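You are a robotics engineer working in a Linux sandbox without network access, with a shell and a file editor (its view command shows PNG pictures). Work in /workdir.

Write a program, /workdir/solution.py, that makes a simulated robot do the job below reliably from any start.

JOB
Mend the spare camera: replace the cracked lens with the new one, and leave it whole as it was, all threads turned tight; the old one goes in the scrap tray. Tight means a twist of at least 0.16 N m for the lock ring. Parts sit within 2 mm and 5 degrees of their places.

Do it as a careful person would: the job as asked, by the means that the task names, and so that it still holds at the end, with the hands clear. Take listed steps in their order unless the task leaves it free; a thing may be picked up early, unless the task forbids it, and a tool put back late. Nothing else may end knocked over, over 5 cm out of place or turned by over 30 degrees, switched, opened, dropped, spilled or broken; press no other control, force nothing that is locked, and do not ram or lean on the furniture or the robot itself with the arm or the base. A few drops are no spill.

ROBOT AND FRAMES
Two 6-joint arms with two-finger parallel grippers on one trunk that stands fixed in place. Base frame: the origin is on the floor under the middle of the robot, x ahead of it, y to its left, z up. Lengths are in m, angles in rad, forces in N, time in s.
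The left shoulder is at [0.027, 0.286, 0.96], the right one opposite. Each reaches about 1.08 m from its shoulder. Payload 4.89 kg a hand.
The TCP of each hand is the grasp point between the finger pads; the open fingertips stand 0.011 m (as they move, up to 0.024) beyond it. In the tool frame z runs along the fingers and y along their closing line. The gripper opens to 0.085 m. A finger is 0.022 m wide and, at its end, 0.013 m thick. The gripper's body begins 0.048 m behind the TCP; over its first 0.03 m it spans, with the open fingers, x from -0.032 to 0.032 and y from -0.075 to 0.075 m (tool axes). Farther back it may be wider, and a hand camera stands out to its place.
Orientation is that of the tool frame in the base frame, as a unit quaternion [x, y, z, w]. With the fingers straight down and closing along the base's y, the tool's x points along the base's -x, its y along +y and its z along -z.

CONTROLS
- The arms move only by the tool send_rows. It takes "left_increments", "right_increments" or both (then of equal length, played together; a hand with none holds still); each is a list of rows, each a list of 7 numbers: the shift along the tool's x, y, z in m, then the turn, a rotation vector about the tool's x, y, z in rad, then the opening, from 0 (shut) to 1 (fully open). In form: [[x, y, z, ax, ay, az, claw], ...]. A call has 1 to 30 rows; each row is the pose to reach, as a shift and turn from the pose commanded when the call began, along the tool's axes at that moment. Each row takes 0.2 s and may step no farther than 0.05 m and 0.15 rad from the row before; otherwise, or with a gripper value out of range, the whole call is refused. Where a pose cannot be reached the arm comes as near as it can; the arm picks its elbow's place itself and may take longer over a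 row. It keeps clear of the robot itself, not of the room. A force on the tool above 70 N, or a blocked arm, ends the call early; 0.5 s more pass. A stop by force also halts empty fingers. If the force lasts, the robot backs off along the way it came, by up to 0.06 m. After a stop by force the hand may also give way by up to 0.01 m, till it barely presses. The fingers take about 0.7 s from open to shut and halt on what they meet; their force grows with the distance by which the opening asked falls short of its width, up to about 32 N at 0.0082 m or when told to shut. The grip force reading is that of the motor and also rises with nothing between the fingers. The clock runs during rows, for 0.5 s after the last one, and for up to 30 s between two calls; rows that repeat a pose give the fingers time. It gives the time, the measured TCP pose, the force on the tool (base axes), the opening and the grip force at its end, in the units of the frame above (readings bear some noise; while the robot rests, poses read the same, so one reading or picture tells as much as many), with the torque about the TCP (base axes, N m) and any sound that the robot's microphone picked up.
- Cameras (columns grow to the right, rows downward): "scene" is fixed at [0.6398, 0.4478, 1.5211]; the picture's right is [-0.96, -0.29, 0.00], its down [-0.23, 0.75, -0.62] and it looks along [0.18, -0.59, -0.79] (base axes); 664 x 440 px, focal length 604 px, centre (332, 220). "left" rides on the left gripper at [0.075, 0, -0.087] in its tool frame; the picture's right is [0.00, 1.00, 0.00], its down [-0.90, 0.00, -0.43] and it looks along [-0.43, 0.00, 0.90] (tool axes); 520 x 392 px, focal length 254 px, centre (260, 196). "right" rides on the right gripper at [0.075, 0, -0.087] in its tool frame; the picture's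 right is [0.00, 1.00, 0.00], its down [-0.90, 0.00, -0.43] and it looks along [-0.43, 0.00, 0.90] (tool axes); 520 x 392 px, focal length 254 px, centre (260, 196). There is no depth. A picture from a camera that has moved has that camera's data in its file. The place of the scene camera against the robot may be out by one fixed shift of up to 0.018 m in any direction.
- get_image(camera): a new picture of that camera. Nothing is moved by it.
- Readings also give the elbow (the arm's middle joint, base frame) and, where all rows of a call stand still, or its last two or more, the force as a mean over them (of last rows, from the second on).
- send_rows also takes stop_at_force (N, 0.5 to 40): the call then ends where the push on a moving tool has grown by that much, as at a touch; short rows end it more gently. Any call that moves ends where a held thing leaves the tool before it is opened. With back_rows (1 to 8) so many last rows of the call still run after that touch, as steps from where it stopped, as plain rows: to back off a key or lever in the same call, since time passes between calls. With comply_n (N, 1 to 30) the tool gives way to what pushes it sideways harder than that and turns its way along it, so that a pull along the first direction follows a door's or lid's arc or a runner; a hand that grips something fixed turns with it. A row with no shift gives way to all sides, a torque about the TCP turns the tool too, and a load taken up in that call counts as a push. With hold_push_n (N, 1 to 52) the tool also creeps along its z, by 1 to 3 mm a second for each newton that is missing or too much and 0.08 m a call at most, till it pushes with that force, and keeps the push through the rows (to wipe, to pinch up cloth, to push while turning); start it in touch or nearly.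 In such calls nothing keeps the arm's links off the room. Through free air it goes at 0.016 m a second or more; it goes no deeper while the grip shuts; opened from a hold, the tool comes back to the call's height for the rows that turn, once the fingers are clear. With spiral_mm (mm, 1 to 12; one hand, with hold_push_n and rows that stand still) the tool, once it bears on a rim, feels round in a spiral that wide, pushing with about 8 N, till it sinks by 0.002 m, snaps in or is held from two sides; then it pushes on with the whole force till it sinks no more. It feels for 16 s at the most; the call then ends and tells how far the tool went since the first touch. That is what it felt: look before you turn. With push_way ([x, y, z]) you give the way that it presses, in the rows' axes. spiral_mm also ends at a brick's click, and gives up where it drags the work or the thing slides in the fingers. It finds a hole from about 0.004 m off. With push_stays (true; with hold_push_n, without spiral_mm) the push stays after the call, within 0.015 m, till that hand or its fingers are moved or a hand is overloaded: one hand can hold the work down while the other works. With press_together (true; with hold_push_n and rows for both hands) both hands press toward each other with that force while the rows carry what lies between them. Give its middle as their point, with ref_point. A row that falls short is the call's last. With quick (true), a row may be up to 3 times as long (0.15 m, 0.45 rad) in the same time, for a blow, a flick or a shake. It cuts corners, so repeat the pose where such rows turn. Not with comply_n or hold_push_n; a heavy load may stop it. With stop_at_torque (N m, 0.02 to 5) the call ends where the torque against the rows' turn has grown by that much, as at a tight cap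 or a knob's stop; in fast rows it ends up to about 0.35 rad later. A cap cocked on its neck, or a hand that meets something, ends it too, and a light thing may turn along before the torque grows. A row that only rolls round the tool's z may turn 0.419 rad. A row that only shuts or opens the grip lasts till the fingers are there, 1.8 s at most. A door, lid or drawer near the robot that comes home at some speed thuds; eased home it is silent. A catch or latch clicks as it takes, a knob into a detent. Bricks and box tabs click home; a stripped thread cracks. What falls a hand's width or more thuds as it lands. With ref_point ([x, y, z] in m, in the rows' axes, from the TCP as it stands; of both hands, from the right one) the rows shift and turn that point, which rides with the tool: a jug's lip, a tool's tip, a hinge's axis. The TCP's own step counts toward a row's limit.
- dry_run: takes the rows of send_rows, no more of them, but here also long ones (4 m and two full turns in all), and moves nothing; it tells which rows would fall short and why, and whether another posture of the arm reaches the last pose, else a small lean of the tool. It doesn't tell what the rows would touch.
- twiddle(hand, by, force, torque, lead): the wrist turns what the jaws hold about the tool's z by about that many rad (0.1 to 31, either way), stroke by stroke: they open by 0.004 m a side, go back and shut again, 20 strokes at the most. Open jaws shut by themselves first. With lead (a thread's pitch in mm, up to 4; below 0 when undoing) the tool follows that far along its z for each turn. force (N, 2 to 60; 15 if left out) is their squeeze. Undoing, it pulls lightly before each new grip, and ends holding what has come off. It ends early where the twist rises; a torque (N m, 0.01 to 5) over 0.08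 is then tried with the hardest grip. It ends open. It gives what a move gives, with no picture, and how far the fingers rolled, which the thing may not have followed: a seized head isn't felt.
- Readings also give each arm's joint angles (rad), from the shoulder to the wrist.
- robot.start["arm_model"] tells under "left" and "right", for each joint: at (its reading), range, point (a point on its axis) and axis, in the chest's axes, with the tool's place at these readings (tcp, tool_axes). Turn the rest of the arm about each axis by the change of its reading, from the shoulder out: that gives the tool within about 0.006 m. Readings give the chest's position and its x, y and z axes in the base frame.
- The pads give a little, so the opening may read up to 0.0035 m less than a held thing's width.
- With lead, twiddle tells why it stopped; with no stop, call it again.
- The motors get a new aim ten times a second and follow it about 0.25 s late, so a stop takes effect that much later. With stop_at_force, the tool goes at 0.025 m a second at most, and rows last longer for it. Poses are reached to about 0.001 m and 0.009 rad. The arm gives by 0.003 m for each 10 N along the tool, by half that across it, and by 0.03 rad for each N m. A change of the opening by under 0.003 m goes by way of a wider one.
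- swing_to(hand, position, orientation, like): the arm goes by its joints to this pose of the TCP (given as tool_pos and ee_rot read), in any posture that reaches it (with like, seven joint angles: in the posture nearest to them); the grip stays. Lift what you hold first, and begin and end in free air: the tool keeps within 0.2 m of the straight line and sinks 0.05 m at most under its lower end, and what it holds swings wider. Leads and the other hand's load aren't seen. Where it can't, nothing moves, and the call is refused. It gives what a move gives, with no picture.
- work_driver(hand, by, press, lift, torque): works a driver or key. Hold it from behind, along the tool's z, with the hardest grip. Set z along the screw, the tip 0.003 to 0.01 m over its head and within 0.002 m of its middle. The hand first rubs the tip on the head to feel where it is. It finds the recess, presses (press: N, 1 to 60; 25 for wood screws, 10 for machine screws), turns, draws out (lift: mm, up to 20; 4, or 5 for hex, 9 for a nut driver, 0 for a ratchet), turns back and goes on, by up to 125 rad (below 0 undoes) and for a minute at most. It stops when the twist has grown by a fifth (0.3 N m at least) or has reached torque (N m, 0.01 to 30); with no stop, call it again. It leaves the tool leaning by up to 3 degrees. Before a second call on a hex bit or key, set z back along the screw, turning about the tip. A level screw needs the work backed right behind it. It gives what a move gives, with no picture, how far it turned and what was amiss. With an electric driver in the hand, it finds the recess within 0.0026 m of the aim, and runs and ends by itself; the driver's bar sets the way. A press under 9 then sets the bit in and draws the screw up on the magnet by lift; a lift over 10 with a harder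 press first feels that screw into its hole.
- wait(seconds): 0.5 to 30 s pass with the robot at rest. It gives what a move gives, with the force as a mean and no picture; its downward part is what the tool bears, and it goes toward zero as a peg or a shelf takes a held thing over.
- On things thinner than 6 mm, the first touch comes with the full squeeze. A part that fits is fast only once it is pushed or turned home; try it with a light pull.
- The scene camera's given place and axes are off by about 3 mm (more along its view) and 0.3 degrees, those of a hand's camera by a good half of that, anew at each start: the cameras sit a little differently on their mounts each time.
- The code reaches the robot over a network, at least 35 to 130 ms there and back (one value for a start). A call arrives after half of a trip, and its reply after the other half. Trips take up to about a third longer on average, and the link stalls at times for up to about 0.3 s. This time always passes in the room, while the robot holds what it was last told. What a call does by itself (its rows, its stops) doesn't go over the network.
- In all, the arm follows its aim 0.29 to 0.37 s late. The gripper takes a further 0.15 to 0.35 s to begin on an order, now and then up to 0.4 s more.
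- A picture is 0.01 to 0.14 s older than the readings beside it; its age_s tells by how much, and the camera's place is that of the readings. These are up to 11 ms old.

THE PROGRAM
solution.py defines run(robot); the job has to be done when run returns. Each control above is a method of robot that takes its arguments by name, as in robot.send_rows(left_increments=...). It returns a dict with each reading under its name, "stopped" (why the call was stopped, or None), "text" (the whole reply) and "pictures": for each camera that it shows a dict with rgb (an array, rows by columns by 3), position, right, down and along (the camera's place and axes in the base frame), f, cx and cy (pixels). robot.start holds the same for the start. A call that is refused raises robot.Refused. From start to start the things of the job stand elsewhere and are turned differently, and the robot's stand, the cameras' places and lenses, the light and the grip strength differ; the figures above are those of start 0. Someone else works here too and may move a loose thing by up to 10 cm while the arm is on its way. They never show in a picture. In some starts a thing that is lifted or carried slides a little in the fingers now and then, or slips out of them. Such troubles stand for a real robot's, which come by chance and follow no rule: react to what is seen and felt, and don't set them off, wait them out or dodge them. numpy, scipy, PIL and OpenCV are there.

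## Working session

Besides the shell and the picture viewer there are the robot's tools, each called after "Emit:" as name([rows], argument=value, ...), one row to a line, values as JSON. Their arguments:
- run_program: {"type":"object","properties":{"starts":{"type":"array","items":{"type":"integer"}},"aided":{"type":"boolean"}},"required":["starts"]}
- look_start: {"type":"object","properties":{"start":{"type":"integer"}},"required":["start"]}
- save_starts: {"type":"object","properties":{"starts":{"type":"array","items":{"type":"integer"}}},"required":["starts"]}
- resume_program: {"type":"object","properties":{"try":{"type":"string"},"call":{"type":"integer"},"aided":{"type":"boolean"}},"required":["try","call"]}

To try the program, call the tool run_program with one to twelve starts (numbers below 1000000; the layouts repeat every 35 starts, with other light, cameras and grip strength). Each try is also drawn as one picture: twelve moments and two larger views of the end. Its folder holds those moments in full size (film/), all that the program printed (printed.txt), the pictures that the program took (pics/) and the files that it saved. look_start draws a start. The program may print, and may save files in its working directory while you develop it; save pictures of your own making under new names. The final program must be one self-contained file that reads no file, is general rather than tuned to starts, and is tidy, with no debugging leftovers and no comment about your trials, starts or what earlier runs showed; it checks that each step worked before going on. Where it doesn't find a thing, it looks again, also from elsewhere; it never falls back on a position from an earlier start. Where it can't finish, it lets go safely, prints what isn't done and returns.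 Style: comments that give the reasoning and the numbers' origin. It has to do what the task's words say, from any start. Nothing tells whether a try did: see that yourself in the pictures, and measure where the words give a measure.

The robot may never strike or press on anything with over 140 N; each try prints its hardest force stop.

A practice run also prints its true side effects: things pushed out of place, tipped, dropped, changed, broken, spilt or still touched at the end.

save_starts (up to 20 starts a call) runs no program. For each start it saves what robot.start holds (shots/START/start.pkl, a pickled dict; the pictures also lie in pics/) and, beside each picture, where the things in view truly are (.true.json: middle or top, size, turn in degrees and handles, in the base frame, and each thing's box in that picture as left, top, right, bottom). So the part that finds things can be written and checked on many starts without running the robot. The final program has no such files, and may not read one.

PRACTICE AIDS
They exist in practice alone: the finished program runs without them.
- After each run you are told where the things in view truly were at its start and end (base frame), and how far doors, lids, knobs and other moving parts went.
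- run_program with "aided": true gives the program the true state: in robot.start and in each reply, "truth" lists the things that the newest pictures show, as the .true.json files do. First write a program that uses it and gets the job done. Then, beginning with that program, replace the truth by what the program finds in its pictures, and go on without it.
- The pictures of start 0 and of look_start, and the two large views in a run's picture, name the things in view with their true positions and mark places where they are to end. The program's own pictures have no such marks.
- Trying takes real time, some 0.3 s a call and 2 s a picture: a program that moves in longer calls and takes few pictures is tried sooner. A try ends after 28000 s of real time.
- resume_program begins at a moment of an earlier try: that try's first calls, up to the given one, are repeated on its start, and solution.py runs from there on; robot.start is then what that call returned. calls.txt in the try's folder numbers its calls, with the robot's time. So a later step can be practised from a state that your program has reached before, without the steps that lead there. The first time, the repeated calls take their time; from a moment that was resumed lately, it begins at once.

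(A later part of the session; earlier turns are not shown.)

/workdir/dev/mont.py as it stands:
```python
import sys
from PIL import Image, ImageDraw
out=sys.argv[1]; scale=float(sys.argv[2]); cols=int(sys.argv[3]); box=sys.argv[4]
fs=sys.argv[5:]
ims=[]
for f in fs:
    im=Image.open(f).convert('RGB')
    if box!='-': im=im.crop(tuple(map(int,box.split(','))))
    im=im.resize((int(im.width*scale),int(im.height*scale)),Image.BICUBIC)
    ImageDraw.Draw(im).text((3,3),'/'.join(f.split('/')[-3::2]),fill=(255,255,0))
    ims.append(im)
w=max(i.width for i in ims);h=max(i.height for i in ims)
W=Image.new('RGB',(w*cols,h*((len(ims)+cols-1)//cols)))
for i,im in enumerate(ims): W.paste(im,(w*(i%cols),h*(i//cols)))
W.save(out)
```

```bash
cd /workdir; cat runs/012_start0/printed.txt | head -12
```

```text
at t 5.9 [0.8802, -0.0404, 0.8127] F [-0.7, -0.3, -0.1] Mz -0.01 w 0.0645 0.1  ([0.88, -0.04, 0.799], [-0.2, 0.4, -13.7], 0, -90.0) 
undo t 79.8 [0.8799, -0.0401, 0.8164] F [-0.2, -0.1, 0.3] Mz -0.03 w 0.0739 0.1  ([0.88, -0.04, 0.802], [0.1, 0.1, -14.4], 0, 80.0) ;fingers rolled: -15.533;strokes: 6
undo t 114.0 [0.8796, -0.04, 0.8221] F [0.1, 0.5, 0.5] Mz -0.03 w 0.0499 30.9 it has come off its thread and is still held ([0.88, -0.04, 0.807], [0.4, 0.0, -15.1], 1, 80.0) ;fingers rolled: -6.283;strokes: 3;stopped: it has come off its thread and is still held
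up t 116.7 [0.8802, -0.0406, 0.8606] F [0.2, -0.4, 0.1] Mz -0.01 w 0.0499 31.1  ([0.88, -0.041, 0.846], [-0.2, -0.4, -14.6], 1, 80.0) 
turned t 122.5 [0.8793, -0.0399, 0.8611] F [0.3, 0.5, -1.0] Mz 0.02 w 0.0499 31.4  ([0.879, -0.04, 0.846], [-0.3, -0.1, -15.1], 1, -90.0) 
wait t 133.1 [0.8793, -0.0399, 0.8612] F [0.0, -0.8, -1.4] Mz 0.02 w 0.0499 31.0  ([0.879, -0.04, 0.846], [-0.3, -0.1, -15.2], 1, -90.0) 
fast up t 134.1 [0.8797, -0.0399, 0.8818] F [0.1, -0.5, 0.4] Mz 0.03 w 0.0499 30.8  ([0.88, -0.04, 0.867], [0.3, -0.1, -14.8], 1, -90.0) 
guarded down t 140.0 [0.8804, -0.04, 0.8562] F [-1.2, 0.0, -0.4] Mz 0.03 w 0.0499 31.7  ([0.88, -0.04, 0.841], [-0.4, 0.0, -15.2], 1, -90.0) 
fast up t 140.9 [0.8798, -0.0403, 0.8807] F [-0.1, -0.1, 0.5] Mz 0.01 w 0.0499 31.3  ([0.88, -0.04, 0.866], [0.2, 0.3, -14.7], 1, -90.0) 
guarded down t 146.9 [0.8796, -0.0393, 0.8557] F [1.1, 0.3, -0.9] Mz 0.02 w 0.0499 31.3  ([0.879, -0.039, 0.841], [-0.6, 0.3, -14.7], 1, -90.0) 
touch t 151.9 [0.8801, -0.0404, 0.818] F [-0.3, -0.9, -0.2] Mz 0.03 w 0.0499 31.0 stopped in row 22 (right hand): the force on the tool changed by as much as was asked; the commanded pose now lies on the row's line, as far along as the tool g ([0.88, -0.04, 0.803], [-0.1, 0.4, -15.0], 0, -90.0) ;stopped in row 22 (right hand): the force on the tool changed by as much as was asked; the commanded pose now lies on the row's line, as far along as the tool got
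spiral t 155.8 [0.88, -0.0404, 0.818] F [2.0, 1.8, 0.5] Mz -0.03 w 0.0499 31.1 stopped in row 4 (right hand): it sank and bears again, or is held from two sides; the commanded pose is now the measured one ([0.88, -0.04, 0.803], [0.0, 0.4, -15.0], 0, -90.0) ;stopped in row 4 (right hand): it sank and bears again, or is held from two sides; the commanded pose is now the measured one
```

```bash
cd /workdir; p=runs/005_start4/pics; q=runs/006_start4/pics; python3 dev/mont.py /tmp/m.png 5 3 195,140,325,300 $p/055_right.png $q/065_right.png $p/035_right.png $p/028_right.png $q/081_right.png $q/071_right.png
```

```text
(no output)
```

View /tmp/m.png

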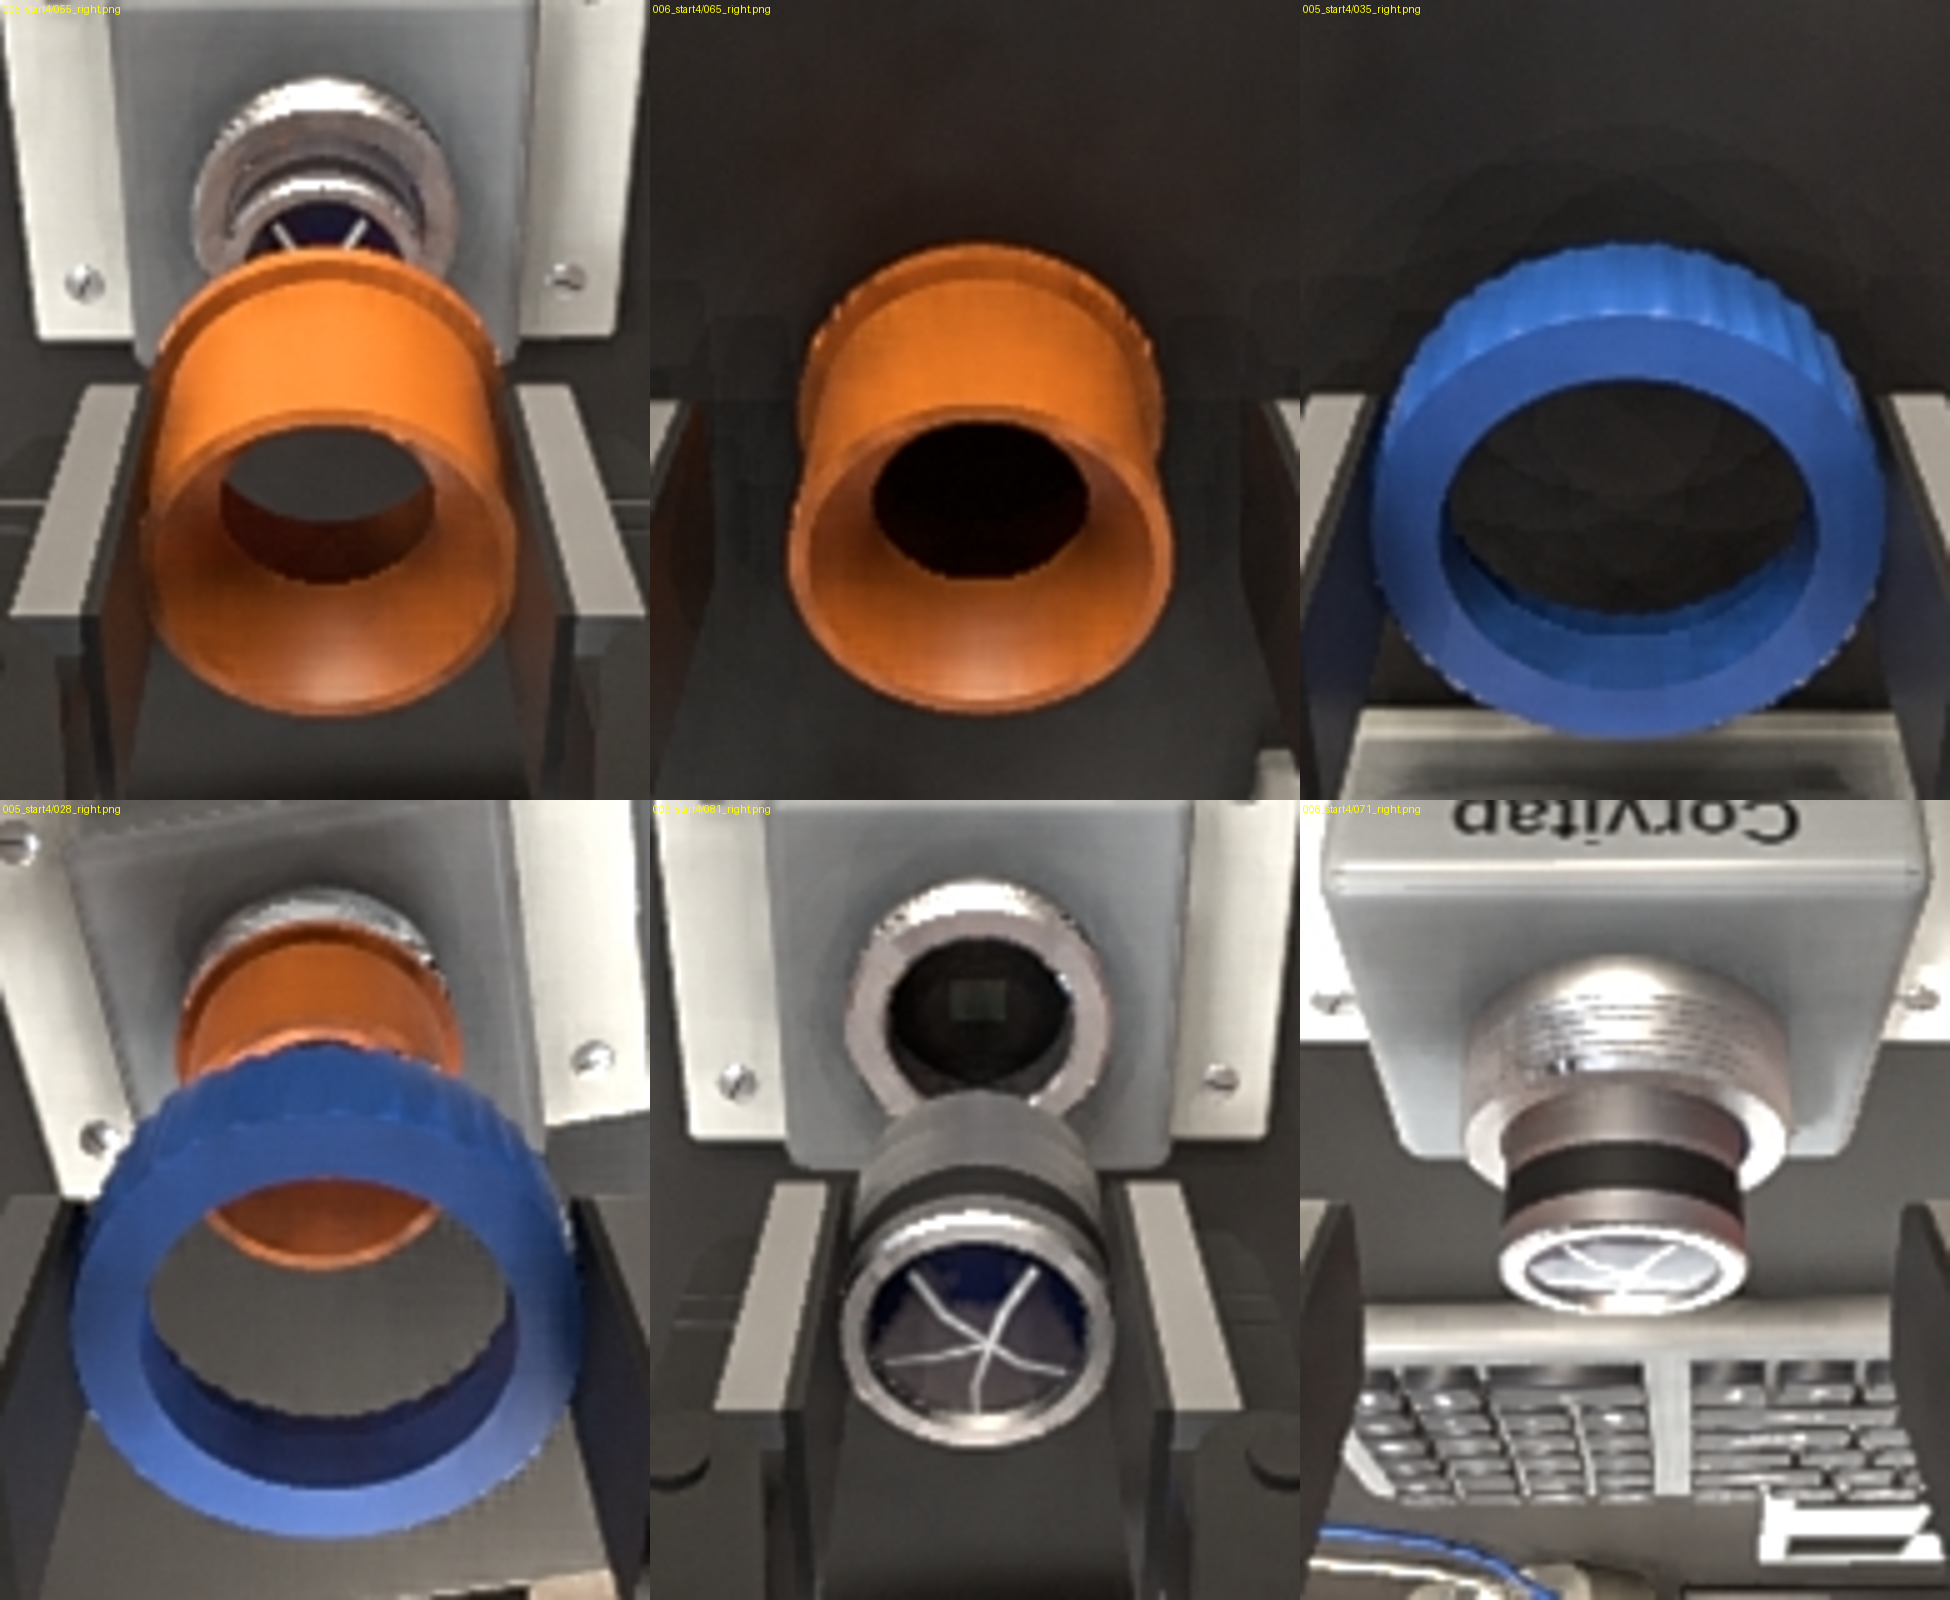

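```bash
cd /workdir; cat > dev/fit0.py <<'E'
import numpy as np, cv2, json, glob
from PIL import Image
from scipy.spatial.transform import Rotation as Rot
from scipy.optimize import least_squares
from scipy.ndimage import map_coordinates, gaussian_filter
def load(f):
    d=json.load(open(f[:-4]+'.json')); d['rgb']=np.array(Image.open(f).convert('RGB')); return d
class View:
    def __init__(s,p):
        s.rgb=p['rgb'].astype(np.float32); s.pos=np.array(p['position']); s.ax=np.array([p['right'],p['down'],p['along']]); s.f=p['f']; s.c=np.array([p['cx'],p['cy']])-0.5
    def project(s,P,m):
        q=((P-s.pos)@s.ax.T-m[:3])@Rot.from_rotvec(m[3:6]).as_matrix()
        return s.f*q[...,:2]/q[...,2:]+s.c
A=np.linspace(0,2*np.pi,72,endpoint=False); U=np.c_[np.cos(A),np.sin(A),0*A]
def circ(c,r,z): return c+U*r+[0,0,z]
def edges(v,m,c,outer,inner,chan,rng,use):
    out=[]
    po=[v.project(circ(c,*k),m) for k in outer]; pi=[v.project(circ(c,*k),m) for k in inner]
    hull=cv2.convexHull(np.vstack(po).astype(np.float32))
    for side,L in ((1,po),(-1,pi)):
        for j,uv in enumerate(L):
            if (side,j) not in use: continue
            t=np.roll(uv,-1,0)-np.roll(uv,1,0); n=np.c_[t[:,1],-t[:,0]]; n/=np.linalg.norm(n,axis=1)[:,None]
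            if np.sum(n*(uv-uv.mean(0)))<0: n=-n
            if side==1: ok=[cv2.pointPolygonTest(hull,tuple(map(float,p)),True)<0.01 for p in uv]
            else: ok=[all(cv2.pointPolygonTest(o.astype(np.float32),tuple(map(float,p)),True)>-0.01 for o in L) for p in uv]
            n=n*side
            ss=np.arange(-rng-1,rng+1.01,0.25)
            X=uv[:,None]+ss[None,:,None]*n[:,None]
            pr=map_coordinates(chan,[X[...,1],X[...,0]],order=1)
            g=pr[:,:-8]-pr[:,8:]; k=g.argmax(1)
            for i in range(len(uv)):
                if ok[i] and 0<k[i]<g.shape[1]-1 and g[i,k[i]]>20:
                    w=np.clip(g[i]-0.6*g[i,k[i]],0,None); w[np.abs(np.arange(len(w))-k[i])>6]=0
                    d=(w*ss[4:-4]).sum()/w.sum()
                    out.append((side,j,i,*(uv[i]+d*n[i]),*n[i]))
    return np.array(out)
if __name__=='__main__':
    r4='runs/004_start4/pics/%03d_right.png'; r5='runs/005_start4/pics/%03d_right.png'; r6='runs/006_start4/pics/%03d_right.png'
    # poses: 0 hood on camera, 1 ring on camera, 2 ring parked, 3 hood parked, 4 lens in the socket, 5 new lens, 6 lens in tray
    P=np.array([[.73,-.04,.795],[.73,-.04,.7912],[.64,-.04,.75],[.64,-.131,.75],[.73,-.04,.783],[.724,-.151,.75],[.7615,.13,.754]])
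    D={'h':np.array([[.0176,.028],[.02,0],[.0163,.028],[.0115,.017]]),'r':np.array([[.025,.015],[.025,0],[.0183,.015],[.0215,0]]),'l':np.array([[.014,.028],[.014,.026],[.0115,.028],[.0115,.027]])}
    allu={(1,0),(1,1),(-1,0),(-1,1)}
    obs=[(r4%k,0,'h',{(1,0)}) for k in (2,4,7,10,13,16,19,22)]+[(r4%k,1,'r',{(1,1)}) for k in (2,4)]+[(r5%k,0,'h',allu) for k in (41,43,49)]+[(r5%45,0,'h',{(1,0),(1,1)})]+[(r5%k,2,'r',allu) for k in (39,41)]+[(r6%67,2,'r',allu)]+[(r6%k,3,'h',allu) for k in (65,67)]+[(r6%k,4,'l',allu) for k in (69,75)]+[(r6%67,5,'l',allu)]+[(r6%k,6,'l',allu) for k in (89,91)]
    V=[View(load(o[0])) for o in obs]
    x=np.r_[np.zeros(6),P[:,:2].ravel(),D['h'].ravel(),D['r'].ravel(),D['l'].ravel(),0,0,0]; x0=x.copy()
    def un(x): return x[:6],np.c_[x[6:20].reshape(-1,2),P[:,2]],{k:x[20+8*i:28+8*i].reshape(4,2) for i,k in enumerate('hrl')},dict(zip('hrl',x[44:]))
    for rng in (6,3,2,2):
        m,Q,DD,b=un(x); E=[]
        for v,(f,pi,k,use) in zip(V,obs):
            ch={'h':v.rgb[...,0]-v.rgb[...,2],'r':v.rgb[...,2]-v.rgb[...,0],'l':v.rgb.mean(2)}[k]
            E.append(edges(v,m,Q[pi],DD[k][:2],DD[k][2:],ch,rng,use))
        def res(x,split=False):
            m,Q,DD,b=un(x); R=[]
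            for v,(f,pi,k,use),e in zip(V,obs,E):
                d=DD[k][(e[:,1]+2*(e[:,0]<0)).astype(int)]
                X=Q[pi]+U[e[:,2].astype(int)]*d[:,:1]+np.c_[0*d[:,0],0*d[:,0],d[:,1]]
                R.append(((v.project(X,m)-e[:,3:5])*e[:,5:7]).sum(1)+b[k])
            if split: return R
            sig=np.r_[[.003]*3,[.004]*3,[.003]*14,[.001,1e-5,.001,1e-4,.001,1e-4,.002,.002]*1,[.001,1e-5,.001,1e-4,.001,1e-4,.002,1e-4],[.001,1e-5,.001,.002,.001,1e-4,.002,.002],[.5]*3]
            return np.r_[np.concatenate(R),0.3*(x-x0)/sig]
        x=least_squares(res,x,loss='soft_l1',f_scale=0.3,x_scale=np.r_[[1e-3]*44,1,1,1]).x
    m,Q,DD,b=un(x); np.set_printoptions(suppress=True,precision=2)
    print('mount',m*1e3); print(Q*1e3); print({k:(v*1e3).tolist() for k,v in DD.items()} and {k:np.round(v*1e3,2).tolist() for k,v in DD.items()},b)
    for o,r in zip(obs,res(x,True)): print(o[0][-30:],o[2],len(r),'med %.2f mad %.2f'%(np.median(r),np.median(abs(r))))
E
python3 dev/fit0.py
```

```text
mount [-0.12  1.71 -1.5   2.88 -2.27 -2.8 ]
[[ 729.74  -40.33  795.  ]
 [ 729.78  -40.27  791.2 ]
 [ 639.33  -40.43  750.  ]
 [ 639.68 -131.11  750.  ]
 [ 729.77  -40.73  783.  ]
 [ 723.45 -150.96  750.  ]
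 [ 761.22  129.9   754.  ]]
{'h': [[17.56, 27.99], [19.99, -0.02], [15.38, 27.54], [10.44, 17.27]], 'r': [[24.08, 14.99], [24.12, 0.22], [18.02, 14.97], [21.04, 0.0]], 'l': [[13.46, 28.0], [13.35, 26.98], [11.57, 28.37], [13.84, 25.39]]} {'h': np.float64(0.12458371597371556), 'r': np.float64(0.6947926804691166), 'l': np.float64(0.5295248137278744)}
/004_start4/pics/002_right.png h 39 med 0.25 mad 0.28
/004_start4/pics/004_right.png h 41 med 0.27 mad 0.32
/004_start4/pics/007_right.png h 40 med -0.24 mad 0.24
/004_start4/pics/010_right.png h 40 med -0.20 mad 0.22
/004_start4/pics/013_right.png h 41 med 0.19 mad 0.31
/004_start4/pics/016_right.png h 40 med -0.10 mad 0.15
/004_start4/pics/019_right.png h 40 med -0.24 mad 0.24
/004_start4/pics/022_right.png h 41 med 0.39 mad 0.39
/004_start4/pics/002_right.png r 29 med -0.06 mad 0.14
/004_start4/pics/004_right.png r 29 med 0.03 mad 0.22
/005_start4/pics/041_right.png h 126 med 0.07 mad 0.23
/005_start4/pics/043_right.png h 146 med 0.08 mad 0.25
/005_start4/pics/049_right.png h 139 med 0.11 mad 0.27
/005_start4/pics/045_right.png h 73 med 0.34 mad 0.40
/005_start4/pics/039_right.png r 126 med 0.02 mad 0.19
/005_start4/pics/041_right.png r 140 med -0.09 mad 0.13
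/006_start4/pics/067_right.png r 129 med 0.16 mad 0.29
/006_start4/pics/065_right.png h 140 med -0.17 mad 0.24
/006_start4/pics/067_right.png h 131 med -0.32 mad 0.33
/006_start4/pics/069_right.png l 139 med -0.06 mad 0.22
/006_start4/pics/075_right.png l 140 med 0.01 mad 0.13
/006_start4/pics/067_right.png l 139 med 0.05 mad 0.13
/006_start4/pics/089_right.png l 139 med -0.06 mad 0.17
/006_start4/pics/091_right.png l 145 med 0.02 mad 0.21
```

```bash
cd /workdir; cat > /tmp/c.py <<'E'
import pickle,json,numpy as np,cv2
from PIL import Image
tiles=[]
acc={'o':[],'b':[],'r':[]}
for s in range(35):
    d=pickle.load(open(f'shots/{s}/start.pkl','rb'))
    for c in ['scene','left','right']:
        p=d['pictures'][c]; hsv=cv2.cvtColor(p['rgb'].astype(np.float32)/255,cv2.COLOR_RGB2HSV)
        for t in json.load(open(f'shots/{s}/pics/000_{c}.true.json'))['things']:
            if 'box' not in t: continue
            l,tp,r,b=t['box']; h=hsv[tp:b,l:r].reshape(-1,3)
            k={'lens hood':'o','lock ring':'b','scrap tray':'r'}.get(t['name'])
            if not k: continue
            H=(h[:,0]+60)%360-60
            m=(h[:,1]>0.4)&(h[:,2]>0.15)&{'o':(H>-10)&(H<60),'b':(H>180)&(H<260),'r':(H>-40)&(H<40)}[k]
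            if m.sum()>60: acc[k].append([*np.percentile(H[m],[15,50,85]),*np.percentile(h[m,1],[15,50]),np.median(h[m,2])])
    p=d['pictures']['scene']
    q=np.array([x for x in json.load(open(f'shots/{s}/pics/000_scene.true.json'))['things'] if x['name']=='new lens'][0]['box']) if any(x['name']=='new lens' for x in json.load(open(f'shots/{s}/pics/000_scene.true.json'))['things']) else np.array([30,30,30,30])
    cx,cy=(q[0]+q[2])//2,(q[1]+q[3])//2
    tiles.append(Image.fromarray(p['rgb']).crop((cx-24,cy-24,cx+24,cy+24)).resize((144,144),Image.BICUBIC))
np.set_printoptions(precision=2,suppress=True)
for k,v in acc.items(): v=np.array(v); print(k,len(v),'min',v.min(0),'med',np.median(v,0),'max',v.max(0))
W=Image.new('RGB',(144*9,144*4))
for i,t in enumerate(tiles): W.paste(t,(144*(i%9),144*(i//9)))
W.save('/tmp/m.png')
E
python3 /tmp/c.py
```

```text
o 83 min [ 8.25 18.   20.5   0.47  0.55  0.32] med [16.85 20.87 23.64  0.56  0.74  0.59] max [20.72 25.44 33.61  0.64  0.85  0.88]
b 85 min [212.83 216.26 221.25   0.42   0.5    0.24] med [218.74 220.97 225.98   0.48   0.59   0.55] max [221.09 224.05 228.92   0.53   0.67   0.79]
r 67 min [-3.43 -0.79  2.05  0.45  0.55  0.23] med [2.95 3.66 4.29 0.67 0.78 0.51] max [4.2  4.77 6.92 0.79 0.86 0.81]
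```

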